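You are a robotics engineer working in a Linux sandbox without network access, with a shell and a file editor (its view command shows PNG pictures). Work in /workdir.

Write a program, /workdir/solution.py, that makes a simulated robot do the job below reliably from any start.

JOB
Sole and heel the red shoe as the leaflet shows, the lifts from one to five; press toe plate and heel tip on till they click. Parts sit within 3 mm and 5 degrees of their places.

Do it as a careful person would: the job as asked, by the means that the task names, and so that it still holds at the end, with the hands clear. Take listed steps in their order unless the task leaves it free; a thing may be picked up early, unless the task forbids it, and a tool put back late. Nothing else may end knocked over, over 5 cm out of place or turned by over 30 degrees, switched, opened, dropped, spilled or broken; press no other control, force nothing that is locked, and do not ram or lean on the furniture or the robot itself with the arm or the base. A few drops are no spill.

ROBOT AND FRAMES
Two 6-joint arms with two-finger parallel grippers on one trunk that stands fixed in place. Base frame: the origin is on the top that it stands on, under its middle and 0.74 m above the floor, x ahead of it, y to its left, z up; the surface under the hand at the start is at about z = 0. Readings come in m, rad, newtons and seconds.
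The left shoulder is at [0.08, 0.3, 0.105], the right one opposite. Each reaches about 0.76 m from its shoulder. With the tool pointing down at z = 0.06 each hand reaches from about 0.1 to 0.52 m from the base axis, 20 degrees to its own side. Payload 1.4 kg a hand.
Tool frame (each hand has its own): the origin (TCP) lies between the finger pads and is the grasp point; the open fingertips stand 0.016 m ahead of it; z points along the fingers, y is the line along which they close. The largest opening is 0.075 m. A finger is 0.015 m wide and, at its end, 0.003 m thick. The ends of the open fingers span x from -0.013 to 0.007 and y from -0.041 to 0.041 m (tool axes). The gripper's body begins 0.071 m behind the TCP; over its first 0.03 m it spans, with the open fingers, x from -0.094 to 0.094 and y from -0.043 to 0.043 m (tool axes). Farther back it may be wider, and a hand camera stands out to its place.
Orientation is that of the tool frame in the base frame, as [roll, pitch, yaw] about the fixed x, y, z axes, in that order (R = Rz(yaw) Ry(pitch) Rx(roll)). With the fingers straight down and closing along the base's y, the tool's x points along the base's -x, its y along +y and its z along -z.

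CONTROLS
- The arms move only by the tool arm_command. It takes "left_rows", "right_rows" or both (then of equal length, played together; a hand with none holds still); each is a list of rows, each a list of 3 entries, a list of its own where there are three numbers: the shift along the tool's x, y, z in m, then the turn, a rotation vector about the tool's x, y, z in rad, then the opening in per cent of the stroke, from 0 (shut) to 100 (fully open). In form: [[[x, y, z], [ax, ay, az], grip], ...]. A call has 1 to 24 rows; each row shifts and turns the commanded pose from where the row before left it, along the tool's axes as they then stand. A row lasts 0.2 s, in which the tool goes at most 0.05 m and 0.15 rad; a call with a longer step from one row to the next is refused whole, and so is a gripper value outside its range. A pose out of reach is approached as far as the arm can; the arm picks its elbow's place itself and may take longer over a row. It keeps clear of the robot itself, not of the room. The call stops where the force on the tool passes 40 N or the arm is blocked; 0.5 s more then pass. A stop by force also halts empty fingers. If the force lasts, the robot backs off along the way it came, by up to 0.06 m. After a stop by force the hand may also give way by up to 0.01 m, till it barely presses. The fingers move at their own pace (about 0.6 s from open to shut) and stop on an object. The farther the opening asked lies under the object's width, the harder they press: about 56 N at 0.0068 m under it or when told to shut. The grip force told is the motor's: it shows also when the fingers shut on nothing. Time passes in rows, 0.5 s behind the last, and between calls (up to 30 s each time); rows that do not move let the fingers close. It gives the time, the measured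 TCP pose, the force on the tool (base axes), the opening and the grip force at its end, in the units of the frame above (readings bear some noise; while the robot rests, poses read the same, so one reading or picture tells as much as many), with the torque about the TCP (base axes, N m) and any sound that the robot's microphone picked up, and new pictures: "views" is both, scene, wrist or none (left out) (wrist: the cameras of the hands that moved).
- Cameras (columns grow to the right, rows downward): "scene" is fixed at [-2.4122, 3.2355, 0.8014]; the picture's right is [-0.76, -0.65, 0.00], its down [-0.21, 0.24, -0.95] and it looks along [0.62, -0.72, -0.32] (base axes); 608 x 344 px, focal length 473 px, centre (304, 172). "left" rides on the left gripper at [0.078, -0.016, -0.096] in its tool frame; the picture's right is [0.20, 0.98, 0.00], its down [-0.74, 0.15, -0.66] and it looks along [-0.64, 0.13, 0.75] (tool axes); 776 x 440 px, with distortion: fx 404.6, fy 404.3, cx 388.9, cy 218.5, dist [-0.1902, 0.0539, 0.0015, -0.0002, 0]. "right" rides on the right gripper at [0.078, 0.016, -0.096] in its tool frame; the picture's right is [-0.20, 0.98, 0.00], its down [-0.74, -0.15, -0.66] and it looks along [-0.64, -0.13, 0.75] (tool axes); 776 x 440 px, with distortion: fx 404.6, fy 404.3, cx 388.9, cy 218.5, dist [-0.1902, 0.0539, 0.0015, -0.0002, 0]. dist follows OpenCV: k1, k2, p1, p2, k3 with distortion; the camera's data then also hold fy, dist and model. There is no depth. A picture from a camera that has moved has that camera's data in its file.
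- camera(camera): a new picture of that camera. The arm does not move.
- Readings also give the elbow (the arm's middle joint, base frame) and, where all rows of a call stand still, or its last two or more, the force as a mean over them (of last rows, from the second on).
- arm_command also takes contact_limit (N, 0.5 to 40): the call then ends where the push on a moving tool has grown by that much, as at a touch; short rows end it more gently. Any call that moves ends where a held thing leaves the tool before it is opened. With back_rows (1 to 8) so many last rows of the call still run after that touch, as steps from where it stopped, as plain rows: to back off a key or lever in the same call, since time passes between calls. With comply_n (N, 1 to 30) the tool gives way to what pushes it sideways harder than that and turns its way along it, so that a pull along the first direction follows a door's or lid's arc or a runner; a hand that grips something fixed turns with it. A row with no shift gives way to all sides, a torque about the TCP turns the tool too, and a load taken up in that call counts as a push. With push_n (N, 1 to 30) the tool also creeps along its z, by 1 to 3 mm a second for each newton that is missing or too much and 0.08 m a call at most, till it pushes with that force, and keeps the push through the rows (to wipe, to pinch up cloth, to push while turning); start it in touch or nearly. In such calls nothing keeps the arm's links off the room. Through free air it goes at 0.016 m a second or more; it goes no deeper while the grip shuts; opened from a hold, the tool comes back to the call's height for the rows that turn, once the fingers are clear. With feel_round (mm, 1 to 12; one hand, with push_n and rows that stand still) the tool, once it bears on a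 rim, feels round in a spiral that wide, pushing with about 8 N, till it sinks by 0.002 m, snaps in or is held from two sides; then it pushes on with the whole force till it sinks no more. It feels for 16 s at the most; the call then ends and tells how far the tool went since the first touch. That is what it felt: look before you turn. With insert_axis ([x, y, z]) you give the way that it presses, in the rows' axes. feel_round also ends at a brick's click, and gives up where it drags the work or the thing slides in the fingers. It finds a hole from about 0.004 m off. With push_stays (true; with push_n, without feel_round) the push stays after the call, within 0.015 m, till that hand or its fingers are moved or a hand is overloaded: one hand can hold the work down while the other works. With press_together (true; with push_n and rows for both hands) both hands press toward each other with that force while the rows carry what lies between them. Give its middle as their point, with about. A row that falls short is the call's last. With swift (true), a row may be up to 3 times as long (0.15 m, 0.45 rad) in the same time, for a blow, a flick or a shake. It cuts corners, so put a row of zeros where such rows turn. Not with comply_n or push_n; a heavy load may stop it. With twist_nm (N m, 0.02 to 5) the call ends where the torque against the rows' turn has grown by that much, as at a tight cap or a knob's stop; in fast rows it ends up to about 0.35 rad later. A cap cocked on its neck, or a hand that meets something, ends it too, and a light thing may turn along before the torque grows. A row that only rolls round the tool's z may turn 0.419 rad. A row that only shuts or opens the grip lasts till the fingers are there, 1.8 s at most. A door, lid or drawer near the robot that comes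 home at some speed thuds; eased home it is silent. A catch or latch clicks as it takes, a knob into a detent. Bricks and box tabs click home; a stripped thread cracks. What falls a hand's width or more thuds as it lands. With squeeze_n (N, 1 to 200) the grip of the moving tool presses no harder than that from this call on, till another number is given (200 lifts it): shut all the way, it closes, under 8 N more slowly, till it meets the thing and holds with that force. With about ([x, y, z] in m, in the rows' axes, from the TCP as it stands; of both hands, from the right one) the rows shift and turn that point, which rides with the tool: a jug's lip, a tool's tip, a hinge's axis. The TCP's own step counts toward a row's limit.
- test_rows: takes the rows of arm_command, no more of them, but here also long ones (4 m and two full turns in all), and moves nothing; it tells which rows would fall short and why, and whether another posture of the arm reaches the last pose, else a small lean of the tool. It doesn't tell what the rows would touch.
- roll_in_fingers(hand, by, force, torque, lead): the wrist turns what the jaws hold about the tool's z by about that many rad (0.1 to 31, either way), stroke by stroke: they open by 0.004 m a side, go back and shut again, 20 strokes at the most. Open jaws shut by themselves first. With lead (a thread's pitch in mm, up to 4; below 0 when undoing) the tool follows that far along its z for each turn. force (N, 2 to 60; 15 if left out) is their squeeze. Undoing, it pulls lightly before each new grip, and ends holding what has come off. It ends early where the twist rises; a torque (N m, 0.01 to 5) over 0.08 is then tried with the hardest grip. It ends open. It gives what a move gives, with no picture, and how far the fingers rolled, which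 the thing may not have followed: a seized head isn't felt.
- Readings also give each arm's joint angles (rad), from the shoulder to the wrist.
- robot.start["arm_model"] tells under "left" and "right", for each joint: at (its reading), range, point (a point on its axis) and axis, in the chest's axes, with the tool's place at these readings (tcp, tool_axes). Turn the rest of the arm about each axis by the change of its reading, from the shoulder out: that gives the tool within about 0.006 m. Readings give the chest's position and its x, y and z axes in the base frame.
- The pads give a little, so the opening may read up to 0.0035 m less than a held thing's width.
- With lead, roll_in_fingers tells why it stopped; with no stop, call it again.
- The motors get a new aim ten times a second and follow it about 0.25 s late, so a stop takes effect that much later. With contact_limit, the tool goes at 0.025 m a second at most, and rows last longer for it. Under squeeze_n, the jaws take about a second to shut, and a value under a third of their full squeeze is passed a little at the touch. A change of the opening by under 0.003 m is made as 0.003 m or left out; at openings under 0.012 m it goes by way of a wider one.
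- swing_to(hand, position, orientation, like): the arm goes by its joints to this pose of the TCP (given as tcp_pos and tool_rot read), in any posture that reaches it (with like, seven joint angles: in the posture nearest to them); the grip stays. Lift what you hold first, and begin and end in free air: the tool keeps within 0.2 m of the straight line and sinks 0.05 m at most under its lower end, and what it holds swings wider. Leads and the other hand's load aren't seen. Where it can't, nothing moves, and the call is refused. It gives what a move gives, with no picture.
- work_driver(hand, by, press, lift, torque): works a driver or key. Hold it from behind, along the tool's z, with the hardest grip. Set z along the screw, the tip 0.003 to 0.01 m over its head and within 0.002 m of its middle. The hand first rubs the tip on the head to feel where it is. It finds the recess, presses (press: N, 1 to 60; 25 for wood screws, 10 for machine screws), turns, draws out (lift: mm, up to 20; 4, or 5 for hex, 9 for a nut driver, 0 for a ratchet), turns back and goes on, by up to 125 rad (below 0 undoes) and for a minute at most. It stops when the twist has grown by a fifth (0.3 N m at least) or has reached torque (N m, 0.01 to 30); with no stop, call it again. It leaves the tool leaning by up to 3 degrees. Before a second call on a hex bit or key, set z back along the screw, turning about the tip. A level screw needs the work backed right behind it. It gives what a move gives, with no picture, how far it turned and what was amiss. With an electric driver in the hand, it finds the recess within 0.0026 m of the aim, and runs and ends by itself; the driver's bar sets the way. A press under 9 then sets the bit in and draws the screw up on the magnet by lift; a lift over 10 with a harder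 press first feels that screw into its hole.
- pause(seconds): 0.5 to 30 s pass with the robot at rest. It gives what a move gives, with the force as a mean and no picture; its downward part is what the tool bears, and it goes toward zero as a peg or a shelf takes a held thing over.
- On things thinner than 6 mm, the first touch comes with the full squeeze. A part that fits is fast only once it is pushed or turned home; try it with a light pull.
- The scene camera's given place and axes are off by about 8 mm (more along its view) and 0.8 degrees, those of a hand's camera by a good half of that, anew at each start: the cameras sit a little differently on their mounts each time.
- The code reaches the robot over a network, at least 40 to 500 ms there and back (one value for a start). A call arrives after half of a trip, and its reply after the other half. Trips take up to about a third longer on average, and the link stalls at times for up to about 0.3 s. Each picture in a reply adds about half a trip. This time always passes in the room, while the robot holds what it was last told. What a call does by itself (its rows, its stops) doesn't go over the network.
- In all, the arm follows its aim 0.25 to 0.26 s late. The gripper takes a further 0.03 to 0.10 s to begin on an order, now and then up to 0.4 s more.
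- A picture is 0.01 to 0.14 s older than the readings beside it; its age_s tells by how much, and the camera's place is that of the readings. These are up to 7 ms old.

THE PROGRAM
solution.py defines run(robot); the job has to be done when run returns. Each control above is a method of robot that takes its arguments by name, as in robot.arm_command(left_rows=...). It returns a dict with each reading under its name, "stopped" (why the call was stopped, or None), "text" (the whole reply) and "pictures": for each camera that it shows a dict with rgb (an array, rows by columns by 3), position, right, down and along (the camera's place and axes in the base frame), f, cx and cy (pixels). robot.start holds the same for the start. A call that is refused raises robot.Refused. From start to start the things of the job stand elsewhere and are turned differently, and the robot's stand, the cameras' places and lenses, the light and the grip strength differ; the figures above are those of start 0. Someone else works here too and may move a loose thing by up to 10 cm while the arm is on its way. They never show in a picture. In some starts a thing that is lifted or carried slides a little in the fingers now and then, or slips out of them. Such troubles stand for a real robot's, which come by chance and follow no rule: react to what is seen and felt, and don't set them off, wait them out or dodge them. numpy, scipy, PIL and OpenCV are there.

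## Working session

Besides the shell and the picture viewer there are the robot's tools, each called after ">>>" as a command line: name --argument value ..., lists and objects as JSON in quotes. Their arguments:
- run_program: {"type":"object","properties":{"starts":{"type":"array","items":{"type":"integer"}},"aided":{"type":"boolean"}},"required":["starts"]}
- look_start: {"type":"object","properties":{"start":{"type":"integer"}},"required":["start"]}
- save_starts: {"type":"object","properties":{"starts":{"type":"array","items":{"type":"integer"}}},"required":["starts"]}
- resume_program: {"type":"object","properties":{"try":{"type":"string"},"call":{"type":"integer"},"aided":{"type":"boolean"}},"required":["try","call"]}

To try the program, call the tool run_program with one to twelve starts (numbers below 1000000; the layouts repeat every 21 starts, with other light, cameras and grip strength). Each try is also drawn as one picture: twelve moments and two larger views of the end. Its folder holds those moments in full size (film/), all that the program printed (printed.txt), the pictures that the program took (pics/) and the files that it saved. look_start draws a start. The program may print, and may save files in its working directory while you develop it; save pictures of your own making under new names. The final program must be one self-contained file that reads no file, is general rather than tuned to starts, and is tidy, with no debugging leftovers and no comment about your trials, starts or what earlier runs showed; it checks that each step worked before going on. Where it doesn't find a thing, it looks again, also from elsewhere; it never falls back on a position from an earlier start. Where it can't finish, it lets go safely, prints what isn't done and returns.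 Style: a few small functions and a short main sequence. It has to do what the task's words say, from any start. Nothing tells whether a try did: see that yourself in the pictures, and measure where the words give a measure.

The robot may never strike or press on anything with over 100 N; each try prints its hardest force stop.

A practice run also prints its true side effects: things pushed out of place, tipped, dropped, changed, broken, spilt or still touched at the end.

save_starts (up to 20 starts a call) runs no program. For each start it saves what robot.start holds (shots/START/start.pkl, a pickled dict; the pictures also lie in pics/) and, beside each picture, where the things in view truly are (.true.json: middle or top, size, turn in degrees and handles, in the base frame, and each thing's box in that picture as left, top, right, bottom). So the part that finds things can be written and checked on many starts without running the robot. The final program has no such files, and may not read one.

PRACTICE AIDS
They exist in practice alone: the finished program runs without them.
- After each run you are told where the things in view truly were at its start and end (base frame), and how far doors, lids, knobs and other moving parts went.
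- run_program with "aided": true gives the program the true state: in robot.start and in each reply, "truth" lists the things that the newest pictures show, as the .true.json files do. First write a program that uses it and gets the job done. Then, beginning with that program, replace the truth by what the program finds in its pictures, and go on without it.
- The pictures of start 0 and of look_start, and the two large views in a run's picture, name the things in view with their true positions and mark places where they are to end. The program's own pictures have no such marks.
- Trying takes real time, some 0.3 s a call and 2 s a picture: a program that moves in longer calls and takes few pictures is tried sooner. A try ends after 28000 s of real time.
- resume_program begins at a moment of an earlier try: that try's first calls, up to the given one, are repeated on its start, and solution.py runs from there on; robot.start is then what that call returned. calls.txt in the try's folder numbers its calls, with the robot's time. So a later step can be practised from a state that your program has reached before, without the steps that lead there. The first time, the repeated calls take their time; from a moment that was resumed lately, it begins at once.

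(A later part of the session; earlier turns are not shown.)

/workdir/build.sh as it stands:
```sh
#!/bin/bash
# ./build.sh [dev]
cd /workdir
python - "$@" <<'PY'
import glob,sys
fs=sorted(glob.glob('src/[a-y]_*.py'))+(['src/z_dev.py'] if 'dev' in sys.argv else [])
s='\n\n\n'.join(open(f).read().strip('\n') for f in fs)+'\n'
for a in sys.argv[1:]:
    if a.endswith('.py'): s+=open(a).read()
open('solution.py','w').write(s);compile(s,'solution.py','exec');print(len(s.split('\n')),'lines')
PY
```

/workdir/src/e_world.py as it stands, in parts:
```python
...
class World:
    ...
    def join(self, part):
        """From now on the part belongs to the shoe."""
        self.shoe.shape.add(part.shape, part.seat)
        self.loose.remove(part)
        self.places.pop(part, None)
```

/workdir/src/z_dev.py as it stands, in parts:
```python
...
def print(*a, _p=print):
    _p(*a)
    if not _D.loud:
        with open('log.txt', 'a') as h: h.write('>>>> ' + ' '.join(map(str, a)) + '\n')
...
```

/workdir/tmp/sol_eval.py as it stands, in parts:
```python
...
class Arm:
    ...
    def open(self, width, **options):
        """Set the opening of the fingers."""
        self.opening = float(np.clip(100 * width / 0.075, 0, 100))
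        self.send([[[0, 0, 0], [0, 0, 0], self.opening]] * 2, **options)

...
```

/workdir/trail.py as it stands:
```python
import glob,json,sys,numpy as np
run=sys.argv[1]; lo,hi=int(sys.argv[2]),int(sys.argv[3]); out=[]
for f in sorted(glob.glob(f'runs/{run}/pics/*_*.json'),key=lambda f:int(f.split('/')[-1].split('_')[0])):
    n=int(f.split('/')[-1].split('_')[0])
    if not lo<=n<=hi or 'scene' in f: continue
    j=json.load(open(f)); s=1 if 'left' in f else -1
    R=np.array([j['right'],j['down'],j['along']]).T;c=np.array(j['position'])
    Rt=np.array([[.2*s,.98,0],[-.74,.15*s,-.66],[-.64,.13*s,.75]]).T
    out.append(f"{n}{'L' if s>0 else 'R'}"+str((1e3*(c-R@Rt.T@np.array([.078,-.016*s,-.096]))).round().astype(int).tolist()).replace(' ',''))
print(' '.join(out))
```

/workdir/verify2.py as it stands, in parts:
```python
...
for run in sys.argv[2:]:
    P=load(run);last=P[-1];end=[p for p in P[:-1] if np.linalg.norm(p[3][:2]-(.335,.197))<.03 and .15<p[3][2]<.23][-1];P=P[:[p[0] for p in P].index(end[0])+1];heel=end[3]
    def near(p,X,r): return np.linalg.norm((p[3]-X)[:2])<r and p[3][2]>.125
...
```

View /workdir/tmp/m.png

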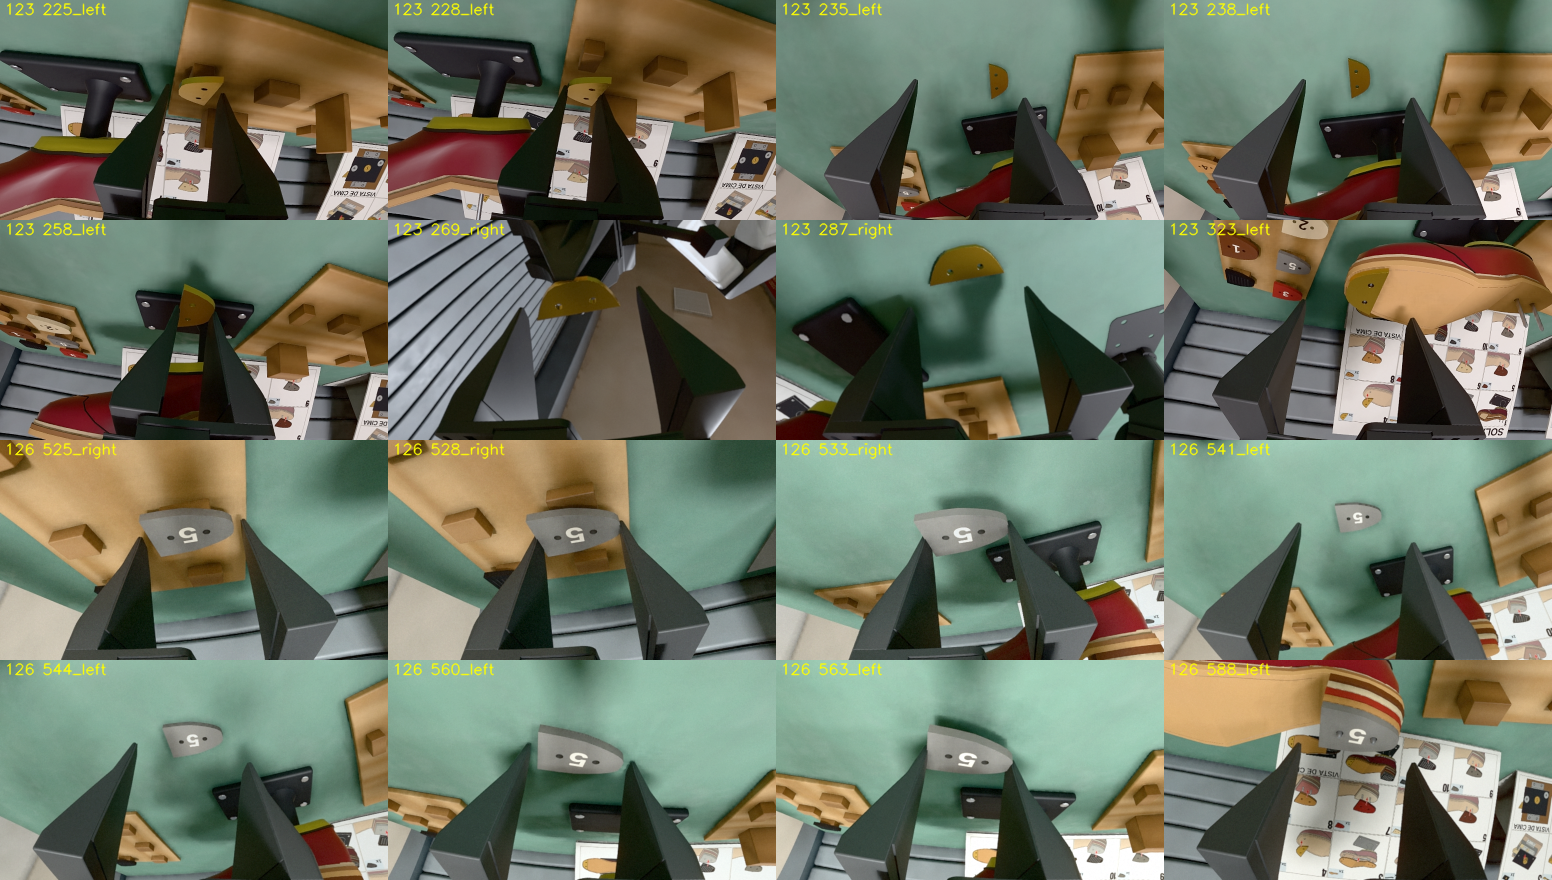

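```bash
cd /workdir; ./build.sh; cp solution.py solution_v3.py; awk 'length>130' solution.py | wc -l; diff solution_v2.py solution_v3.py
```

```text
1757 lines
0
7a8
> from copy import copy
527,528c528,538
<     def check(self, shape, T, tight, wide, lead=0.08):
<         """The fit of a shape that ought to be at T, and whether it plainly is elsewhere."""
---
>     def beside(self, part):
>         """A black part shows only its outline: for that, the view with just the edges that border on black."""
>         view = copy(self)
>         if part.black:
>             near = cv2.dilate(suits(part, cv2.blur(self.rgb, (3, 3))), np.ones((7, 7)))[..., None] > 0.7
>             view.gx, view.gy, view.maps = self.gx * near, self.gy * near, {}
>         return view
> 
>     def check(self, part, T, tight, wide):
>         """The fit of a part that ought to be at T, and whether it plainly is elsewhere."""
>         shape, lead = part.shape, 0.14 if part.black else 0.08
907,908c917,918
<         shape, tight = arm.held.shape, spread(0.35, (0.4, 0.4, 1))
<         T = max((inv(arm.mount) @ grasp for grasp in arm.grasps), key=lambda T: view.refine(shape, T, tight).support)
---
>         part, shape, seen, tight = arm.held, arm.held.shape, view.beside(arm.held), spread(0.35, (0.4, 0.4, 1))
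>         T = max((inv(arm.mount) @ grasp for grasp in arm.grasps), key=lambda T: seen.refine(shape, T, tight).support)
910c920
<             fit, moved = view.check(shape, T, tight, wide, 0.14 if arm.held.black else 0.08)
---
>             fit, moved = seen.check(part, T, tight, wide)
914c924
<             raise Missed(f"The {arm.held.name} does not show in the fingers.")
---
>             raise Missed(f"The {part.name} does not show in the fingers.")
1629c1639,1640
<     fit, _ = view.check(part.shape, inv(arm.camera()) @ world.seat(part), spread((0.5, 0.5, 0.3), (0.3, 0.3, 1)), spread(2, 4))
---
>     tight = spread((0.5, 0.5, 0.3), (0.3, 0.3, 1))
>     fit, _ = view.beside(part).check(part, inv(arm.camera()) @ world.seat(part), tight, spread(2, 4))
```

>>> run_program --starts '[125,127,128,129,130,131,132,133,134,135,136,137]' --aided false

```text
start 125: the program ran to its end; ended at 887 s after 609 calls; force stops 0; side effects: none; picture: runs/061_start125/film.png
truly, at the start (base frame, m): leather sole middle [0.372, 0.345, 0.04], turned -92.0 degrees; heel lift middle [0.26, -0.143, 0.023], turned -75.0 degrees; heel lift middle [0.153, -0.078, 0.023], turned -75.0 degrees; heel lift middle [0.317, -0.033, 0.023], turned -75.0 degrees; heel lift middle [0.178, -0.167, 0.023], turned -75.0 degrees; heel lift middle [0.236, -0.057, 0.023], turned -75.0 degrees; rubber heel tip middle [0.342, -0.123, 0.023], turned -75.0 degrees; parts board middle [0.313, 0.348, 0.027], turned -92.0 degrees; leaflet middle [0.598, 0.223, 0.133], turned -83.0 degrees; parts board middle [0.249, -0.103, 0.01], turned -75.0 degrees
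truly, at the end (base frame, m): leather sole middle [0.339, 0.115, 0.139], turned -90.0 degrees; heel lift middle [0.341, 0.199, 0.127], turned -90.0 degrees; heel lift middle [0.341, 0.199, 0.133], turned -90.0 degrees; heel lift middle [0.341, 0.198, 0.139], turned -90.0 degrees; heel lift middle [0.341, 0.198, 0.145], turned -90.0 degrees; heel lift middle [0.341, 0.197, 0.151], turned -90.0 degrees; toe plate middle [0.336, 0.014, 0.16], turned -90.0 degrees; rubber heel tip middle [0.341, 0.196, 0.158], turned -90.0 degrees; parts board middle [0.313, 0.348, 0.027], turned -92.0 degrees; parts board middle [0.249, -0.103, 0.01], turned -75.0 degrees; leaflet middle [0.598, 0.223, 0.133], turned -83.0 degrees

start 127: the program ran to its end; ended at 769 s after 685 calls; force stops 0; side effects: none; picture: runs/061_start127/film.png
truly, at the start (base frame, m): cork filler middle [0.309, 0.328, 0.022], turned -76.0 degrees; leather sole middle [0.401, 0.406, 0.04], turned -76.0 degrees; heel lift middle [0.386, -0.195, 0.023], turned -113.0 degrees; heel lift middle [0.343, -0.077, 0.023], turned -113.0 degrees; heel lift middle [0.499, -0.145, 0.023], turned -113.0 degrees; heel lift middle [0.307, -0.163, 0.023], turned -113.0 degrees; heel lift middle [0.421, -0.112, 0.023], turned -113.0 degrees; rubber heel tip middle [0.463, -0.231, 0.023], turned -113.0 degrees; parts board middle [0.344, 0.392, 0.027], turned -76.0 degrees; parts board middle [0.402, -0.157, 0.01], turned -113.0 degrees; leaflet middle [0.61, 0.215, 0.133], turned -93.0 degrees
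truly, at the end (base frame, m): leather sole middle [0.339, 0.115, 0.139], turned -90.0 degrees; heel lift middle [0.341, 0.199, 0.127], turned -90.0 degrees; heel lift middle [0.341, 0.199, 0.133], turned -90.0 degrees; heel lift middle [0.341, 0.198, 0.139], turned -89.0 degrees; heel lift middle [0.341, 0.198, 0.145], turned -90.0 degrees; heel lift middle [0.341, 0.197, 0.151], turned -90.0 degrees; toe plate middle [0.336, 0.014, 0.16], turned -90.0 degrees; rubber heel tip middle [0.341, 0.196, 0.158], turned -90.0 degrees; parts board middle [0.344, 0.392, 0.027], turned -76.0 degrees; parts board middle [0.402, -0.157, 0.01], turned -113.0 degrees; leaflet middle [0.61, 0.215, 0.133], turned -93.0 degrees

start 128: the program ran to its end; ended at 767 s after 600 calls; force stops 0; side effects: none; picture: runs/061_start128/film.png
truly, at the start (base frame, m): leather sole middle [0.393, 0.405, 0.04], turned -102.0 degrees; heel lift middle [0.44, -0.192, 0.023], turned -98.0 degrees; heel lift middle [0.368, -0.09, 0.023], turned -98.0 degrees; heel lift middle [0.536, -0.113, 0.023], turned -98.0 degrees; heel lift middle [0.355, -0.183, 0.023], turned -98.0 degrees; heel lift middle [0.452, -0.103, 0.023], turned -98.0 degrees; rubber heel tip middle [0.524, -0.206, 0.023], turned -98.0 degrees; parts board middle [0.335, 0.418, 0.027], turned -102.0 degrees; parts board middle [0.445, -0.151, 0.01], turned -98.0 degrees; leaflet middle [0.612, 0.226, 0.133], turned -89.0 degrees
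truly, at the end (base frame, m): leather sole middle [0.339, 0.115, 0.139], turned -90.0 degrees; heel lift middle [0.341, 0.199, 0.127], turned -90.0 degrees; heel lift middle [0.341, 0.199, 0.133], turned -89.0 degrees; heel lift middle [0.341, 0.198, 0.139], turned -90.0 degrees; heel lift middle [0.341, 0.197, 0.145], turned -90.0 degrees; heel lift middle [0.341, 0.196, 0.151], turned -89.0 degrees; toe plate middle [0.336, 0.014, 0.16], turned -90.0 degrees; rubber heel tip middle [0.341, 0.196, 0.158], turned -90.0 degrees; parts board middle [0.335, 0.418, 0.027], turned -102.0 degrees; parts board middle [0.445, -0.151, 0.01], turned -98.0 degrees; leaflet middle [0.612, 0.226, 0.133], turned -89.0 degrees

start 129: the program ran to its end; ended at 776 s after 642 calls; force stops 0; side effects: none; picture: runs/061_start129/film.png
truly, at the start (base frame, m): shank middle [0.293, 0.459, 0.039], turned -111.0 degrees; leather sole middle [0.376, 0.371, 0.04], turned -111.0 degrees; heel lift middle [0.439, -0.162, 0.023], turned -122.0 degrees; heel lift middle [0.366, -0.119, 0.023], turned -122.0 degrees; rubber heel tip middle [0.389, -0.242, 0.023], turned -122.0 degrees; parts board middle [0.321, 0.392, 0.027], turned -111.0 degrees; leaflet middle [0.599, 0.28, 0.133], turned -89.0 degrees; parts board middle [0.341, -0.159, 0.01], turned -122.0 degrees
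truly, at the end (base frame, m): leather sole middle [0.339, 0.115, 0.139], turned -90.0 degrees; heel lift middle [0.341, 0.2, 0.127], turned -90.0 degrees; heel lift middle [0.341, 0.198, 0.133], turned -90.0 degrees; heel lift middle [0.341, 0.199, 0.139], turned -91.0 degrees; heel lift middle [0.341, 0.198, 0.145], turned -90.0 degrees; heel lift middle [0.341, 0.197, 0.151], turned -90.0 degrees; toe plate middle [0.336, 0.014, 0.16], turned -90.0 degrees; rubber heel tip middle [0.341, 0.196, 0.158], turned -90.0 degrees; parts board middle [0.321, 0.392, 0.027], turned -111.0 degrees; parts board middle [0.341, -0.159, 0.01], turned -122.0 degrees; leaflet middle [0.599, 0.28, 0.133], turned -89.0 degrees
The toe plate is not where it was.

start 130: the program ran to its end; ended at 829 s after 692 calls; force stops 0; side effects: none; picture: runs/061_start130/film.png
truly, at the start (base frame, m): cork filler middle [0.255, 0.349, 0.022], turned -99.0 degrees; leather sole middle [0.37, 0.385, 0.04], turned -99.0 degrees; heel lift middle [0.362, -0.167, 0.023], turned -91.0 degrees; heel lift middle [0.279, -0.073, 0.023], turned -91.0 degrees; heel lift middle [0.449, -0.078, 0.023], turned -91.0 degrees; heel lift middle [0.276, -0.166, 0.023], turned -91.0 degrees; heel lift middle [0.364, -0.077, 0.023], turned -91.0 degrees; toe plate middle [0.245, 0.289, 0.022], turned -99.0 degrees; rubber heel tip middle [0.446, -0.171, 0.023], turned -91.0 degrees; parts board middle [0.311, 0.394, 0.027], turned -99.0 degrees; parts board middle [0.362, -0.125, 0.01], turned -91.0 degrees; leaflet middle [0.621, 0.104, 0.133], turned -92.0 degrees
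truly, at the end (base frame, m): leather sole middle [0.339, 0.115, 0.139], turned -90.0 degrees; heel lift middle [0.341, 0.2, 0.127], turned -90.0 degrees; heel lift middle [0.341, 0.199, 0.133], turned -91.0 degrees; heel lift middle [0.341, 0.198, 0.139], turned -90.0 degrees; heel lift middle [0.341, 0.198, 0.145], turned -90.0 degrees; heel lift middle [0.341, 0.197, 0.151], turned -90.0 degrees; toe plate middle [0.336, 0.014, 0.16], turned -90.0 degrees; rubber heel tip middle [0.341, 0.196, 0.158], turned -90.0 degrees; parts board middle [0.311, 0.394, 0.027], turned -99.0 degrees; parts board middle [0.362, -0.125, 0.01], turned -91.0 degrees
The lift 1 is not where it was.

start 131: the program ran to its end; ended at 908 s after 759 calls; force stops 0; side effects: none; picture: runs/061_start131/film.png
truly, at the start (base frame, m): leather sole middle [0.341, 0.355, 0.04], turned -88.0 degrees; leaflet middle [0.547, 0.242, 0.133], turned -89.0 degrees; parts board middle [0.283, 0.353, 0.027], turned -88.0 degrees; parts board middle [0.235, -0.108, 0.01], turned -96.0 degrees
truly, at the end (base frame, m): leather sole middle [0.339, 0.115, 0.139], turned -90.0 degrees; heel lift middle [0.341, 0.2, 0.127], turned -90.0 degrees; heel lift middle [0.341, 0.199, 0.133], turned -90.0 degrees; heel lift middle [0.341, 0.199, 0.139], turned -89.0 degrees; heel lift middle [0.341, 0.198, 0.145], turned -90.0 degrees; heel lift middle [0.341, 0.197, 0.151], turned -90.0 degrees; toe plate middle [0.336, 0.014, 0.16], turned -90.0 degrees; rubber heel tip middle [0.341, 0.196, 0.158], turned -89.0 degrees; parts board middle [0.283, 0.353, 0.027], turned -88.0 degrees; parts board middle [0.235, -0.108, 0.01], turned -96.0 degrees; leaflet middle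 [0.547, 0.242, 0.133], turned -89.0 degrees
The heel tip is not where it was.

start 132: the program ran to its end; ended at 829 s after 638 calls; force stops 0; side effects: none; picture: runs/061_start132/film.png
truly, at the start (base frame, m): leather sole middle [0.346, 0.394, 0.04], turned -75.0 degrees; heel lift middle [0.278, -0.15, 0.023], turned -73.0 degrees; heel lift middle [0.169, -0.088, 0.023], turned -73.0 degrees; heel lift middle [0.332, -0.038, 0.023], turned -73.0 degrees; heel lift middle [0.197, -0.177, 0.023], turned -73.0 degrees; heel lift middle [0.251, -0.064, 0.023], turned -73.0 degrees; rubber heel tip middle [0.36, -0.127, 0.023], turned -73.0 degrees; parts board middle [0.289, 0.378, 0.027], turned -75.0 degrees; leaflet middle [0.571, 0.149, 0.133], turned -94.0 degrees; parts board middle [0.265, -0.11, 0.01], turned -73.0 degrees
truly, at the end (base frame, m): leather sole middle [0.339, 0.115, 0.139], turned -90.0 degrees; heel lift middle [0.341, 0.199, 0.127], turned -90.0 degrees; heel lift middle [0.341, 0.198, 0.133], turned -90.0 degrees; heel lift middle [0.341, 0.198, 0.139], turned -90.0 degrees; heel lift middle [0.341, 0.198, 0.145], turned -90.0 degrees; heel lift middle [0.341, 0.197, 0.151], turned -90.0 degrees; toe plate middle [0.336, 0.014, 0.16], turned -90.0 degrees; rubber heel tip middle [0.341, 0.196, 0.158], turned -90.0 degrees; parts board middle [0.289, 0.378, 0.027], turned -75.0 degrees; parts board middle [0.265, -0.11, 0.01], turned -73.0 degrees; leaflet middle [0.571, 0.149, 0.133], turned -94.0 degrees

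start 133: the program ran to its end; ended at 1004 s after 588 calls; force stops 0; side effects: none; picture: runs/061_start133/film.png
truly, at the start (base frame, m): cork filler middle [0.262, 0.359, 0.022], turned -93.0 degrees; leather sole middle [0.372, 0.407, 0.04], turned -93.0 degrees; heel lift middle [0.215, -0.125, 0.023], turned -84.0 degrees; heel lift middle [0.12, -0.044, 0.023], turned -84.0 degrees; heel lift middle [0.289, -0.026, 0.023], turned -84.0 degrees; heel lift middle [0.131, -0.137, 0.023], turned -84.0 degrees; heel lift middle [0.205, -0.036, 0.023], turned -84.0 degrees; leaflet middle [0.562, 0.273, 0.133], turned -89.0 degrees; parts board middle [0.313, 0.41, 0.027], turned -93.0 degrees; parts board middle [0.21, -0.084, 0.01], turned -84.0 degrees
truly, at the end (base frame, m): leather sole middle [0.289, 0.115, 0.139], turned -90.0 degrees; heel lift middle [0.291, 0.2, 0.127], turned -90.0 degrees; heel lift middle [0.291, 0.199, 0.133], turned -90.0 degrees; heel lift middle [0.291, 0.198, 0.139], turned -90.0 degrees; heel lift middle [0.291, 0.198, 0.145], turned -90.0 degrees; heel lift middle [0.291, 0.197, 0.151], turned -90.0 degrees; toe plate middle [0.286, 0.014, 0.16], turned -90.0 degrees; rubber heel tip middle [0.291, 0.196, 0.158], turned -90.0 degrees; parts board middle [0.313, 0.41, 0.027], turned -93.0 degrees; parts board middle [0.21, -0.084, 0.01], turned -84.0 degrees; leaflet middle [0.562, 0.273, 0.133], turned -89.0 degrees

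start 134: the program ran to its end; ended at 779 s after 659 calls; force stops 0; side effects: none; picture: runs/061_start134/film.png
truly, at the start (base frame, m): shank middle [0.316, 0.48, 0.039], turned -95.0 degrees; cork filler middle [0.308, 0.374, 0.022], turned -95.0 degrees; leather sole middle [0.42, 0.419, 0.04], turned -95.0 degrees; heel lift middle [0.36, -0.153, 0.023], turned -78.0 degrees; heel lift middle [0.425, -0.047, 0.023], turned -78.0 degrees; toe plate middle [0.303, 0.314, 0.022], turned -95.0 degrees; rubber heel tip middle [0.444, -0.139, 0.023], turned -78.0 degrees; parts board middle [0.361, 0.424, 0.027], turned -95.0 degrees; leaflet middle [0.61, 0.225, 0.133], turned -88.0 degrees; parts board middle [0.351, -0.112, 0.01], turned -78.0 degrees
truly, at the end (base frame, m): leather sole middle [0.339, 0.115, 0.139], turned -90.0 degrees; heel lift middle [0.341, 0.199, 0.127], turned -90.0 degrees; heel lift middle [0.341, 0.199, 0.133], turned -90.0 degrees; heel lift middle [0.341, 0.198, 0.139], turned -90.0 degrees; heel lift middle [0.341, 0.198, 0.145], turned -90.0 degrees; heel lift middle [0.341, 0.197, 0.151], turned -90.0 degrees; toe plate middle [0.336, 0.014, 0.16], turned -90.0 degrees; rubber heel tip middle [0.341, 0.196, 0.158], turned -90.0 degrees; parts board middle [0.361, 0.424, 0.027], turned -95.0 degrees; parts board middle [0.351, -0.112, 0.01], turned -78.0 degrees; leaflet middle [0.61, 0.225, 0.133], turned -88.0 degrees
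The lift 2 slipped from the fingers.

start 135: the program ran to its end; ended at 1151 s after 778 calls; force stops 0; side effects: none; picture: runs/061_start135/film.png
truly, at the start (base frame, m): shank middle [0.328, 0.467, 0.039], turned -95.0 degrees; cork filler middle [0.319, 0.361, 0.022], turned -95.0 degrees; leather sole middle [0.432, 0.405, 0.04], turned -95.0 degrees; heel lift middle [0.368, -0.203, 0.023], turned -75.0 degrees; heel lift middle [0.426, -0.093, 0.023], turned -75.0 degrees; rubber heel tip middle [0.451, -0.184, 0.023], turned -75.0 degrees; parts board middle [0.373, 0.41, 0.027], turned -95.0 degrees; parts board middle [0.357, -0.163, 0.01], turned -75.0 degrees; leaflet middle [0.62, 0.254, 0.133], turned -90.0 degrees
truly, at the end (base frame, m): leather sole middle [0.339, 0.115, 0.139], turned -90.0 degrees; heel lift middle [0.341, 0.2, 0.127], turned -90.0 degrees; heel lift middle [0.341, 0.198, 0.133], turned -90.0 degrees; heel lift middle [0.341, 0.198, 0.139], turned -90.0 degrees; heel lift middle [0.341, 0.197, 0.145], turned -90.0 degrees; heel lift middle [0.341, 0.197, 0.151], turned -90.0 degrees; toe plate middle [0.336, 0.014, 0.16], turned -90.0 degrees; rubber heel tip middle [0.341, 0.196, 0.158], turned -90.0 degrees; parts board middle [0.373, 0.41, 0.027], turned -95.0 degrees; parts board middle [0.357, -0.163, 0.01], turned -75.0 degrees; leaflet middle [0.62, 0.254, 0.133], turned -90.0 degrees
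The lift 2 is not where it was.

start 136: the program ran to its end; ended at 854 s after 644 calls; force stops 1, the hardest at 48 N; side effects: none; picture: runs/061_start136/film.png
truly, at the start (base frame, m): cork filler middle [0.223, 0.303, 0.022], turned -89.0 degrees; leather sole middle [0.33, 0.358, 0.04], turned -89.0 degrees; heel lift middle [0.237, -0.202, 0.023], turned -98.0 degrees; heel lift middle [0.165, -0.1, 0.023], turned -98.0 degrees; heel lift middle [0.333, -0.123, 0.023], turned -98.0 degrees; heel lift middle [0.152, -0.193, 0.023], turned -98.0 degrees; heel lift middle [0.249, -0.113, 0.023], turned -98.0 degrees; toe plate middle [0.223, 0.243, 0.022], turned -89.0 degrees; rubber heel tip middle [0.321, -0.216, 0.023], turned -98.0 degrees; parts board middle [0.271, 0.358, 0.027], turned -89.0 degrees; leaflet middle [0.563, 0.151, 0.133], turned -89.0 degrees; parts board middle [0.242, -0.161, 0.01], turned -98.0 degrees
truly, at the end (base frame, m): leather sole middle [0.289, 0.115, 0.139], turned -90.0 degrees; heel lift middle [0.291, 0.199, 0.127], turned -90.0 degrees; heel lift middle [0.291, 0.199, 0.133], turned -90.0 degrees; heel lift middle [0.291, 0.198, 0.139], turned -90.0 degrees; heel lift middle [0.291, 0.197, 0.145], turned -90.0 degrees; heel lift middle [0.291, 0.197, 0.151], turned -89.0 degrees; toe plate middle [0.286, 0.014, 0.16], turned -90.0 degrees; rubber heel tip middle [0.291, 0.196, 0.158], turned -90.0 degrees; parts board middle [0.271, 0.358, 0.027], turned -89.0 degrees; parts board middle [0.242, -0.161, 0.01], turned -98.0 degrees; leaflet middle [0.563, 0.151, 0.133], turned -89.0 degrees

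start 137: the program ran to its end; ended at 792 s after 619 calls; force stops 0; side effects: none; picture: runs/061_start137/film.png
truly, at the start (base frame, m): cork filler middle [0.286, 0.353, 0.022], turned -82.0 degrees; leather sole middle [0.385, 0.421, 0.04], turned -82.0 degrees; heel lift middle [0.168, -0.073, 0.023], turned -101.0 degrees; heel lift middle [0.15, -0.165, 0.023], turned -101.0 degrees; heel lift middle [0.251, -0.092, 0.023], turned -101.0 degrees; rubber heel tip middle [0.317, -0.199, 0.023], turned -101.0 degrees; parts board middle [0.326, 0.413, 0.027], turned -82.0 degrees; leaflet middle [0.609, 0.173, 0.133], turned -90.0 degrees; parts board middle [0.242, -0.139, 0.01], turned -101.0 degrees
truly, at the end (base frame, m): leather sole middle [0.339, 0.115, 0.139], turned -90.0 degrees; heel lift middle [0.341, 0.2, 0.127], turned -90.0 degrees; heel lift middle [0.341, 0.199, 0.133], turned -90.0 degrees; heel lift middle [0.341, 0.198, 0.139], turned -90.0 degrees; heel lift middle [0.341, 0.198, 0.145], turned -90.0 degrees; heel lift middle [0.341, 0.197, 0.151], turned -90.0 degrees; toe plate middle [0.336, 0.014, 0.16], turned -90.0 degrees; rubber heel tip middle [0.341, 0.196, 0.158], turned -90.0 degrees; parts board middle [0.326, 0.413, 0.027], turned -82.0 degrees; parts board middle [0.242, -0.139, 0.01], turned -101.0 degrees; leaflet middle [0.609, 0.173, 0.133], turned -90.0 degrees
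The lift 5 is not where it was.
```

```bash
cd /workdir; sed -i 's/np.linalg.norm(p\[3\]\[:2\]-(.335,.197))<.03/np.linalg.norm(p[3][:2]-(.315,.197))<.045/' verify2.py; python verify2.py tmp/v1.png 061_start125 061_start127 061_start128 061_start129 061_start130 061_start131; python verify2.py tmp/v2.png 061_start132 061_start133 061_start134 061_start135 061_start136 061_start137; python trail.py 061_start136 0 700; cat runs/061_start136/printed.txt
```

```text
0L[397,298,132] 0R[398,-297,131] 2L[237,396,216] 5R[261,-300,215] 7L[238,205,217] 9L[221,154,201] 12L[242,113,199] 14L[257,224,198] 17L[282,22,224] 19L[286,203,188] 22L[297,152,196] 26R[238,23,218] 28R[219,69,202] 31R[277,-2,203] 35R[252,-290,129] 37R[208,-224,104] 41L[248,286,134] 44L[206,378,120] 48L[230,421,96] 51L[229,420,67] 54L[229,421,58] 56L[229,422,52] 60L[230,422,70] 63L[295,154,204] 65L[295,153,190] 67L[295,153,188] 69L[294,153,181] 72L[295,153,148] 74L[295,153,148] 77L[295,153,148] 79L[294,152,145] 84L[295,150,165] 87L[185,279,113] 92L[222,300,84] 95L[220,301,53] 98L[220,302,44] 100L[220,301,38] 104L[221,300,58] 110L[155,107,57] 117L[155,107,38] 120L[122,132,94] 124L[153,108,60] 127L[154,106,32] 130L[153,107,23] 132L[154,106,16] 135L[154,106,35] 139L[288,57,187] 141L[289,59,174] 143L[289,60,170] 145L[290,58,171] 147L[289,58,170] 150L[289,58,169] 154L[289,58,189] 157L[306,360,120] 161L[338,396,92] 163L[339,394,66] 167L[339,395,56] 169L[340,394,50] 172L[342,394,68] 176L[299,143,209] 178L[296,148,193] 180L[295,151,187] 182L[294,151,187] 184L[294,151,187] 186L[294,152,183] 188L[294,151,157] 191L[295,151,157] 193L[295,151,148] 197L[296,152,168] 200L[172,237,107] 204L[228,253,81] 206L[227,252,49] 210L[227,253,42] 212L[228,254,35] 215L[228,254,52] 223L[163,153,59] 229L[160,149,41] 233L[117,165,94] 237L[151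,140,59] 239L[152,142,31] 242L[152,142,22] 244L[152,142,15] 247L[152,142,33] 250L[284,19,196] 252L[286,23,182] 254L[286,22,179] 256L[286,21,179] 258L[285,21,179] 260L[285,21,179] 262L[285,21,175] 269L[284,20,192] 272R[208,-219,108] 276R[238,-205,84] 279R[237,-203,52] 282R[235,-202,43] 284R[237,-203,37] 287R[238,-202,54] 291R[158,98,60] 298R[160,96,42] 301L[121,128,94] 306L[159,98,62] 308L[156,101,31] 311L[157,100,22] 313L[156,99,16] 316L[155,100,35] 318L[287,201,193] 321L[291,202,179] 323L[290,201,176] 325L[289,201,175] 327L[290,201,170] 329L[289,200,142] 331L[289,201,140] 335L[291,201,159] 339R[153,-130,107] 343R[165,-100,83] 345R[165,-101,55] 348R[165,-99,45] 350R[166,-100,38] 352R[165,-99,38] 354R[164,-99,39] 357R[164,-99,58] 363R[156,97,63] 369R[158,98,41] 373L[122,132,93] 377L[155,103,63] 379L[154,104,32] 382L[156,104,23] 384L[155,105,17] 387L[155,104,36] 389L[289,200,189] 391L[291,200,180] 393L[290,201,176] 396L[290,201,176] 398L[290,201,175] 400L[290,200,175] 402L[289,201,169] 404L[289,200,149] 406L[289,200,145] 410L[291,200,164] 413R[300,-143,106] 417R[336,-123,79] 420R[334,-123,53] 423R[333,-122,44] 425R[333,-122,37] 427R[334,-123,37] 429R[334,-123,37] 432R[334,-124,56] 437R[157,97,58] 444R[159,98,41] 447L[120,130,92] 451L[157,104,63] 453L[154,102,31] 456L[155,103,23] 458L[155,102,17] 462L[156,102,35] 464L[288,199,193] 466L[292,201,180] 468L[291,199,176] 470L[291,201,175] 472L[290,199,175] 474L[291,200,169] 476L[291,200,156] 478L[291,200,152] 482L[293,198,172] 485R[131,-219,106] 492R[153,-195,84] 494R[153,-194,53] 497R[153,-193,44] 499R[153,-193,38] 502R[155,-193,56] 506R[159,117,62] 513R[156,116,38] 516L[119,148,93] 520L[151,118,62] 522L[154,121,32] 525L[155,122,23] 527L[154,122,16] 529L[154,122,16] 532L[155,120,35] 534L[288,200,191] 537L[292,199,179] 539L[292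,199,174] 541L[291,199,175] 543L[291,199,175] 545L[289,199,170] 547L[290,199,161] 549L[290,200,157] 553L[291,199,177] 556R[226,-138,110] 560R[250,-114,81] 562R[248,-114,54] 565R[250,-113,45] 567R[249,-113,38] 571R[250,-113,56] 576R[156,96,61] 582R[159,98,42] 585L[123,131,91] 589L[156,103,64] 592L[156,103,31] 595L[156,103,22] 597L[157,102,17] 600L[156,102,35] 602L[289,199,193] 604L[292,199,181] 606L[291,198,175] 608L[292,198,176] 610L[292,198,176] 612L[291,198,175] 614L[291,199,169] 616L[290,199,167] 618L[291,198,164] 622L[293,198,184] 625R[287,-228,103] 630R[319,-218,83] 632R[321,-217,52] 635R[322,-217,44] 637R[322,-216,36] 640R[323,-217,54] 645R[155,97,63] 651R[158,98,42] 656L[122,130,91] 660L[154,104,60] 662L[154,103,31] 665L[155,103,22] 667L[154,103,17] 670L[154,103,36] 672L[288,198,192] 674L[291,198,182] 676L[291,197,182] 678L[291,198,177] 680L[291,198,176] 682L[291,198,171] 688L[290,199,186] 690L[196,107,200] 691L[196,107,200] 692L[196,107,200]
```

View /workdir/tmp/v1.png

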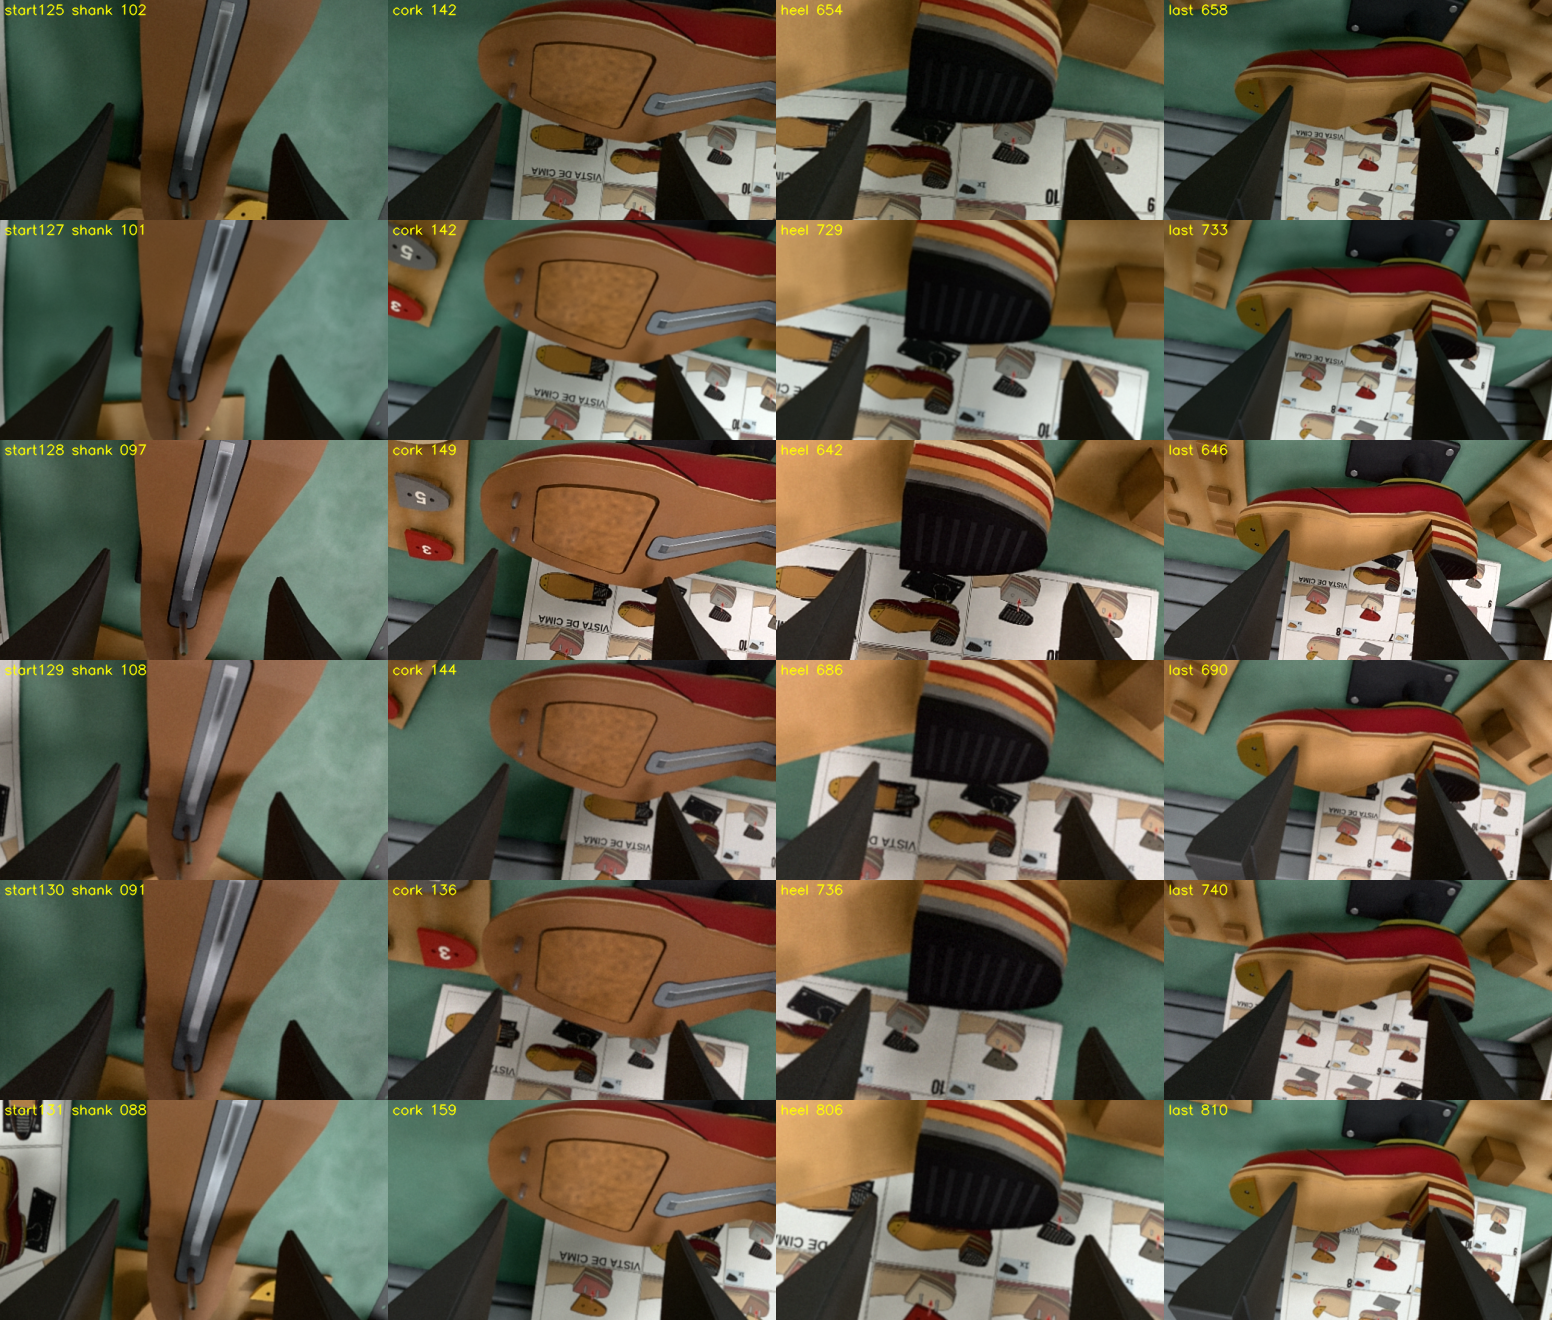

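View /workdir/tmp/v2.png

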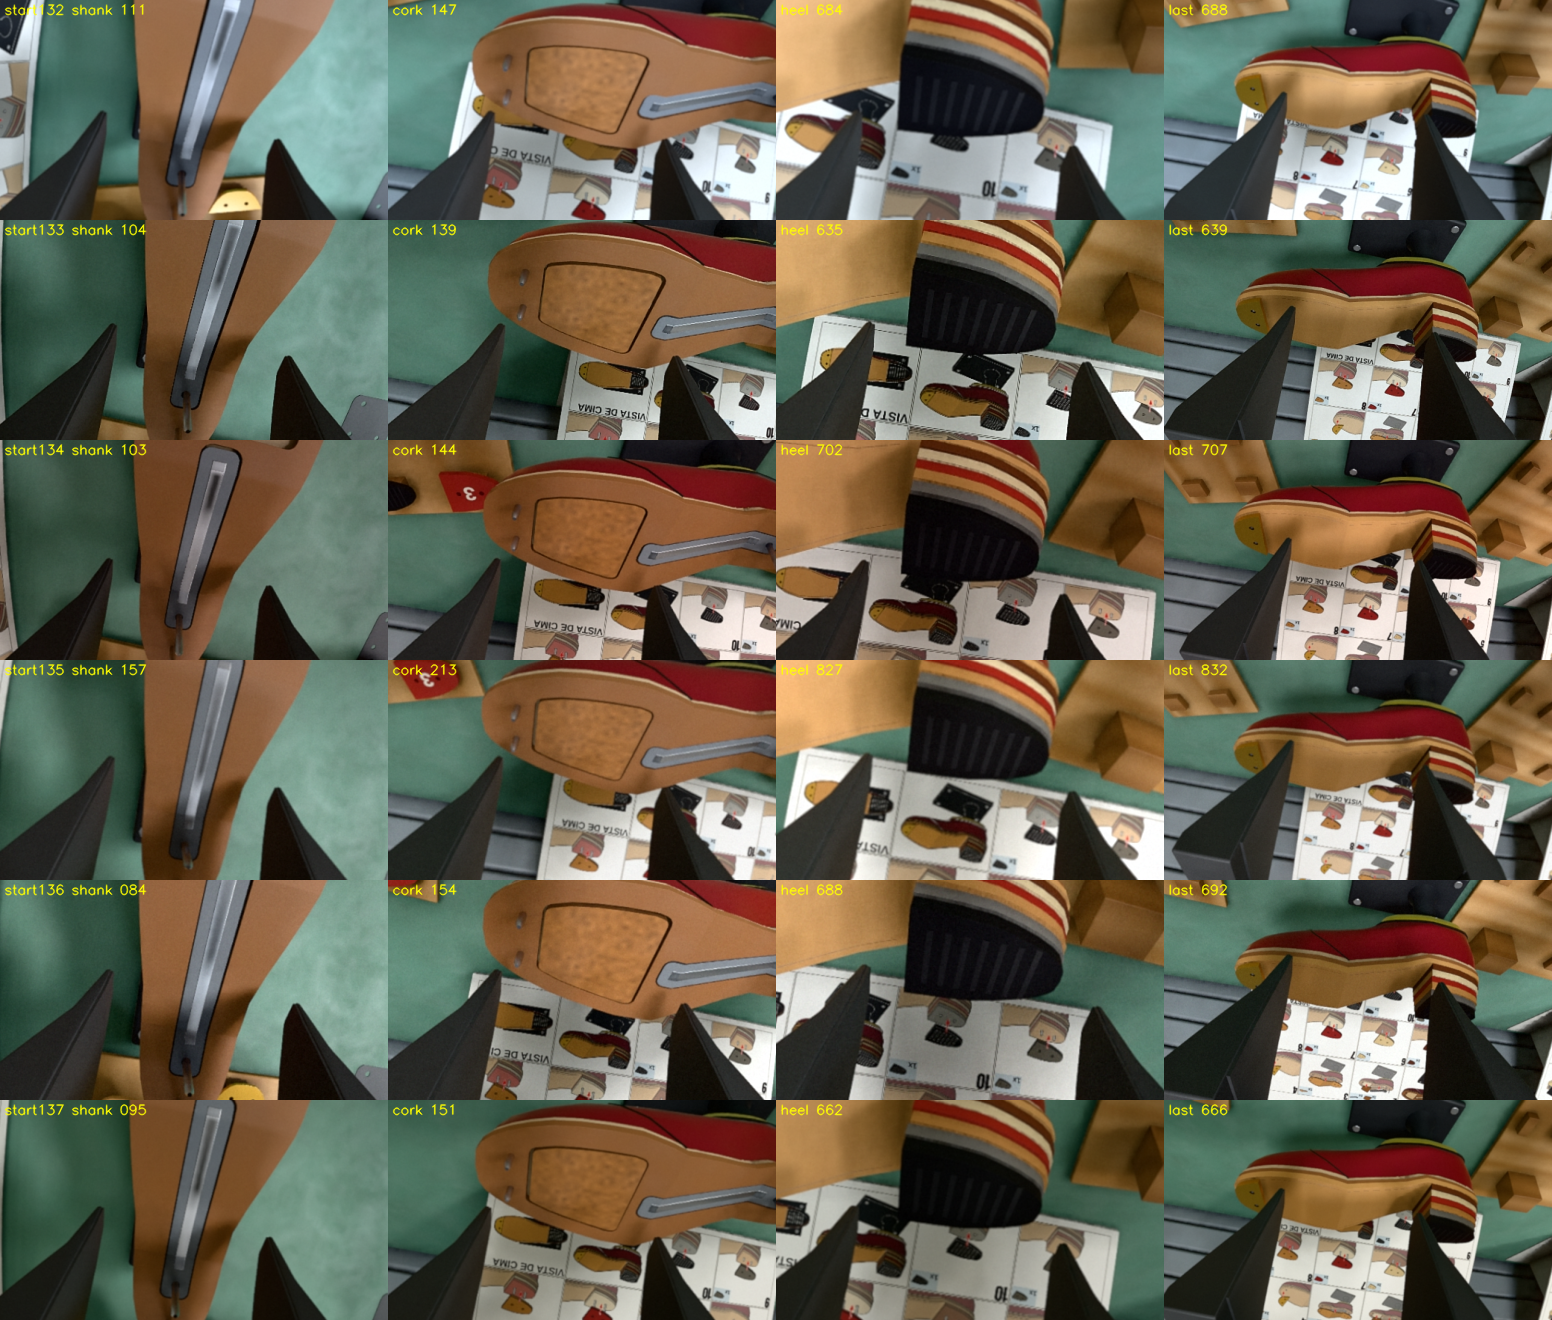

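```bash
cd /workdir; python - <<'E'
import glob
for run in ['061_start136']:
    L=[l.split() for l in open(f'runs/{run}/calls.txt')]
    cams=[i for i,l in enumerate(L) if l[3]=='camera']
    fs=sorted([int(f.split('/')[-1].split('_')[0]) for f in glob.glob(f'runs/{run}/pics/*.png') if '/000_' not in f])
    m=dict(zip(cams,fs)); print(len(cams),len(fs))
    for a,b in (95,112),(195,256),(445,462),(625,644):
        print(' '.join(f"{L[i][0]}:{float(L[i][1])-float(L[i-1][1]):.1f}{L[i][3][0]}{m.get(i,'')}" for i in range(a,b)))
E
python trail.py 061_start135 30 215
cat > solution.py <<'E'
def run(robot):
    print([l for l in robot.start["text"].split("\n") if not l.startswith(("left_j","right_j","chest"))])
E
```

```text
234 234
96:1.2a 97:0.2c117 98:5.6a 99:0.2c120 100:0.6t 101:1.1a 102:5.0a 103:0.2c124 104:2.2a 105:0.1c127 106:1.5a 107:1.1a 108:0.1c130 109:1.2a 110:0.1c132 111:2.0a 112:1.3a
196:1.4a 197:1.2a 198:0.2c229 199:8.1a 200:1.3a 201:0.1c233 202:0.5t 203:1.1a 204:1.8a 205:0.3c237 206:2.0a 207:0.2c239 208:1.6a 209:1.1a 210:0.1c242 211:1.2a 212:0.2c244 213:1.5a 214:1.1a 215:0.1c247 216:4.0a 217:0.1c250 218:1.5a 219:0.1c252 220:1.3a 221:0.1c254 222:1.3a 223:0.1c256 224:1.3a 225:0.2c258 226:1.2a 227:0.2c260 228:1.7a 229:0.1c262 230:2.5a 231:2.1a 232:1.0a 233:1.1a 234:1.5a 235:0.1c269 236:5.3a 237:3.0a 238:0.1c272 239:0.8t 240:1.1a 241:3.0a 242:0.2c276 243:2.2a 244:0.1c279 245:1.3a 246:1.1a 247:0.2c282 248:1.1a 249:0.2c284 250:1.5a 251:1.1a 252:0.2c287 253:0.7t 254:1.0t 255:5.9a 256:0.2c291
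446:0.2c492 447:2.2a 448:0.1c494 449:1.6a 450:1.0a 451:0.2c497 452:1.2a 453:0.1c499 454:2.1a 455:1.1a 456:0.2c502 457:0.9t 458:1.6t 459:6.6a 460:0.1c506 461:1.9a 462:1.7a
626:0.1c678 627:1.4a 628:0.1c680 629:2.0a 630:0.2c682 631:2.5a 632:2.2a 633:1.2a 634:1.1a 635:1.3a 636:0.2c688 637:3.3a 638:0.1c690 639:0.4c691 640:0.5c692 641:1.5a 642:1.1a 643:3.7a 644:0.9a
32R[335,-1,199] 36R[257,-294,129] 38R[180,-317,128] 41R[289,-207,129] 43R[182,-238,127] 46R[341,-218,101] 50L[246,292,118] 52L[172,275,122] 55L[289,371,124] 57L[177,344,128] 60L[314,445,102] 64L[328,467,89] 67L[331,471,59] 71L[329,472,47] 73L[329,472,42] 77L[329,472,59] 90L[219,117,54] 97L[219,113,32] 100L[184,130,82] 104L[223,113,70] 107L[225,113,43] 110L[225,113,32] 113L[224,114,26] 116L[225,115,44] 120L[345,156,194] 122L[344,155,183] 124L[343,154,181] 126L[343,153,180] 129L[343,154,180] 131L[343,153,180] 133L[344,154,180] 135L[343,155,178] 138L[344,155,179] 140L[343,154,173] 142L[343,153,141] 144L[343,153,140] 147L[343,153,140] 149L[343,153,140] 151L[343,153,138] 157L[346,154,157] 159L[292,337,101] 163L[315,360,76] 166L[316,360,49] 169L[315,360,40] 171L[316,360,34] 173L[316,359,31] 175L[316,360,31] 177L[317,360,32] 181L[319,361,53] 183L[339,64,186] 186L[343,65,173] 188L[342,65,170] 190L[343,67,170] 192L[343,65,172] 194L[341,64,170] 196L[341,64,168] 198L[343,64,169] 201L[344,65,170] 203L[342,65,170] 205L[343,64,172] 207L[342,65,169] 213L[342,67,188] 215L[409,400,101]
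```

>>> resume_program --try "061_start136" --call 237

```text
start 136: the program ran to its end; ended at 320 s after 0 calls; force stops 1, the hardest at 48 N; side effects: none; picture: runs/062_start136/film.png
truly, at the start (base frame, m): cork filler middle [0.223, 0.303, 0.022], turned -89.0 degrees; leather sole middle [0.33, 0.358, 0.04], turned -89.0 degrees; heel lift middle [0.237, -0.202, 0.023], turned -98.0 degrees; heel lift middle [0.165, -0.1, 0.023], turned -98.0 degrees; heel lift middle [0.333, -0.123, 0.023], turned -98.0 degrees; heel lift middle [0.152, -0.193, 0.023], turned -98.0 degrees; heel lift middle [0.249, -0.113, 0.023], turned -98.0 degrees; toe plate middle [0.223, 0.243, 0.022], turned -89.0 degrees; rubber heel tip middle [0.321, -0.216, 0.023], turned -98.0 degrees; parts board middle [0.271, 0.358, 0.027], turned -89.0 degrees; leaflet middle [0.563, 0.151, 0.133], turned -89.0 degrees; parts board middle [0.242, -0.161, 0.01], turned -98.0 degrees
truly, at the end (base frame, m): leather sole middle [0.289, 0.115, 0.139], turned -90.0 degrees; heel lift middle [0.237, -0.202, 0.023], turned -98.0 degrees; heel lift middle [0.165, -0.1, 0.023], turned -98.0 degrees; heel lift middle [0.333, -0.123, 0.023], turned -98.0 degrees; heel lift middle [0.152, -0.193, 0.023], turned -98.0 degrees; heel lift middle [0.249, -0.113, 0.023], turned -98.0 degrees; toe plate middle [0.286, 0.014, 0.16], turned -90.0 degrees; rubber heel tip middle [0.321, -0.216, 0.023], turned -98.0 degrees; parts board middle [0.242, -0.161, 0.01], turned -98.0 degrees; parts board middle [0.271, 0.358, 0.027], turned -89.0 degrees; leaflet middle [0.563, 0.151, 0.133], turned -89.0 degrees
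['time: 319.8', 'left_tcp_pos: [0.2362, 0.3961, 0.2167]', 'left_tool_rot: [3.14, 0.318, -2.625]', 'left_ft_force: [0.2, 0.1, 0.4]', 'left_wrist_torque: [0.03, -0.01, 0.04]', 'left_grip_width: 0.0749', 'left_finger_force: 0.1', 'left_elbow: [0.0048, 0.27, 0.356]', 'right_tcp_pos: [0.209, -0.2191, 0.1077]', 'right_tool_rot: [3.141, -0.024, -2.245]', 'right_ft_force: [-0.9, -0.1, 1.5]', 'right_wrist_torque: [-0.01, 0.0, -0.02]', 'right_grip_width: 0.0749', 'right_finger_force: 0.1', 'right_elbow: [0.0301, -0.32, 0.3629]', "right joints allow a turn about the tool's z of: [2.618, -1.745]", 'head pan, tilt: [0.436, 1.072]', 'stops so far: 1, the hardest at 48 N']
```

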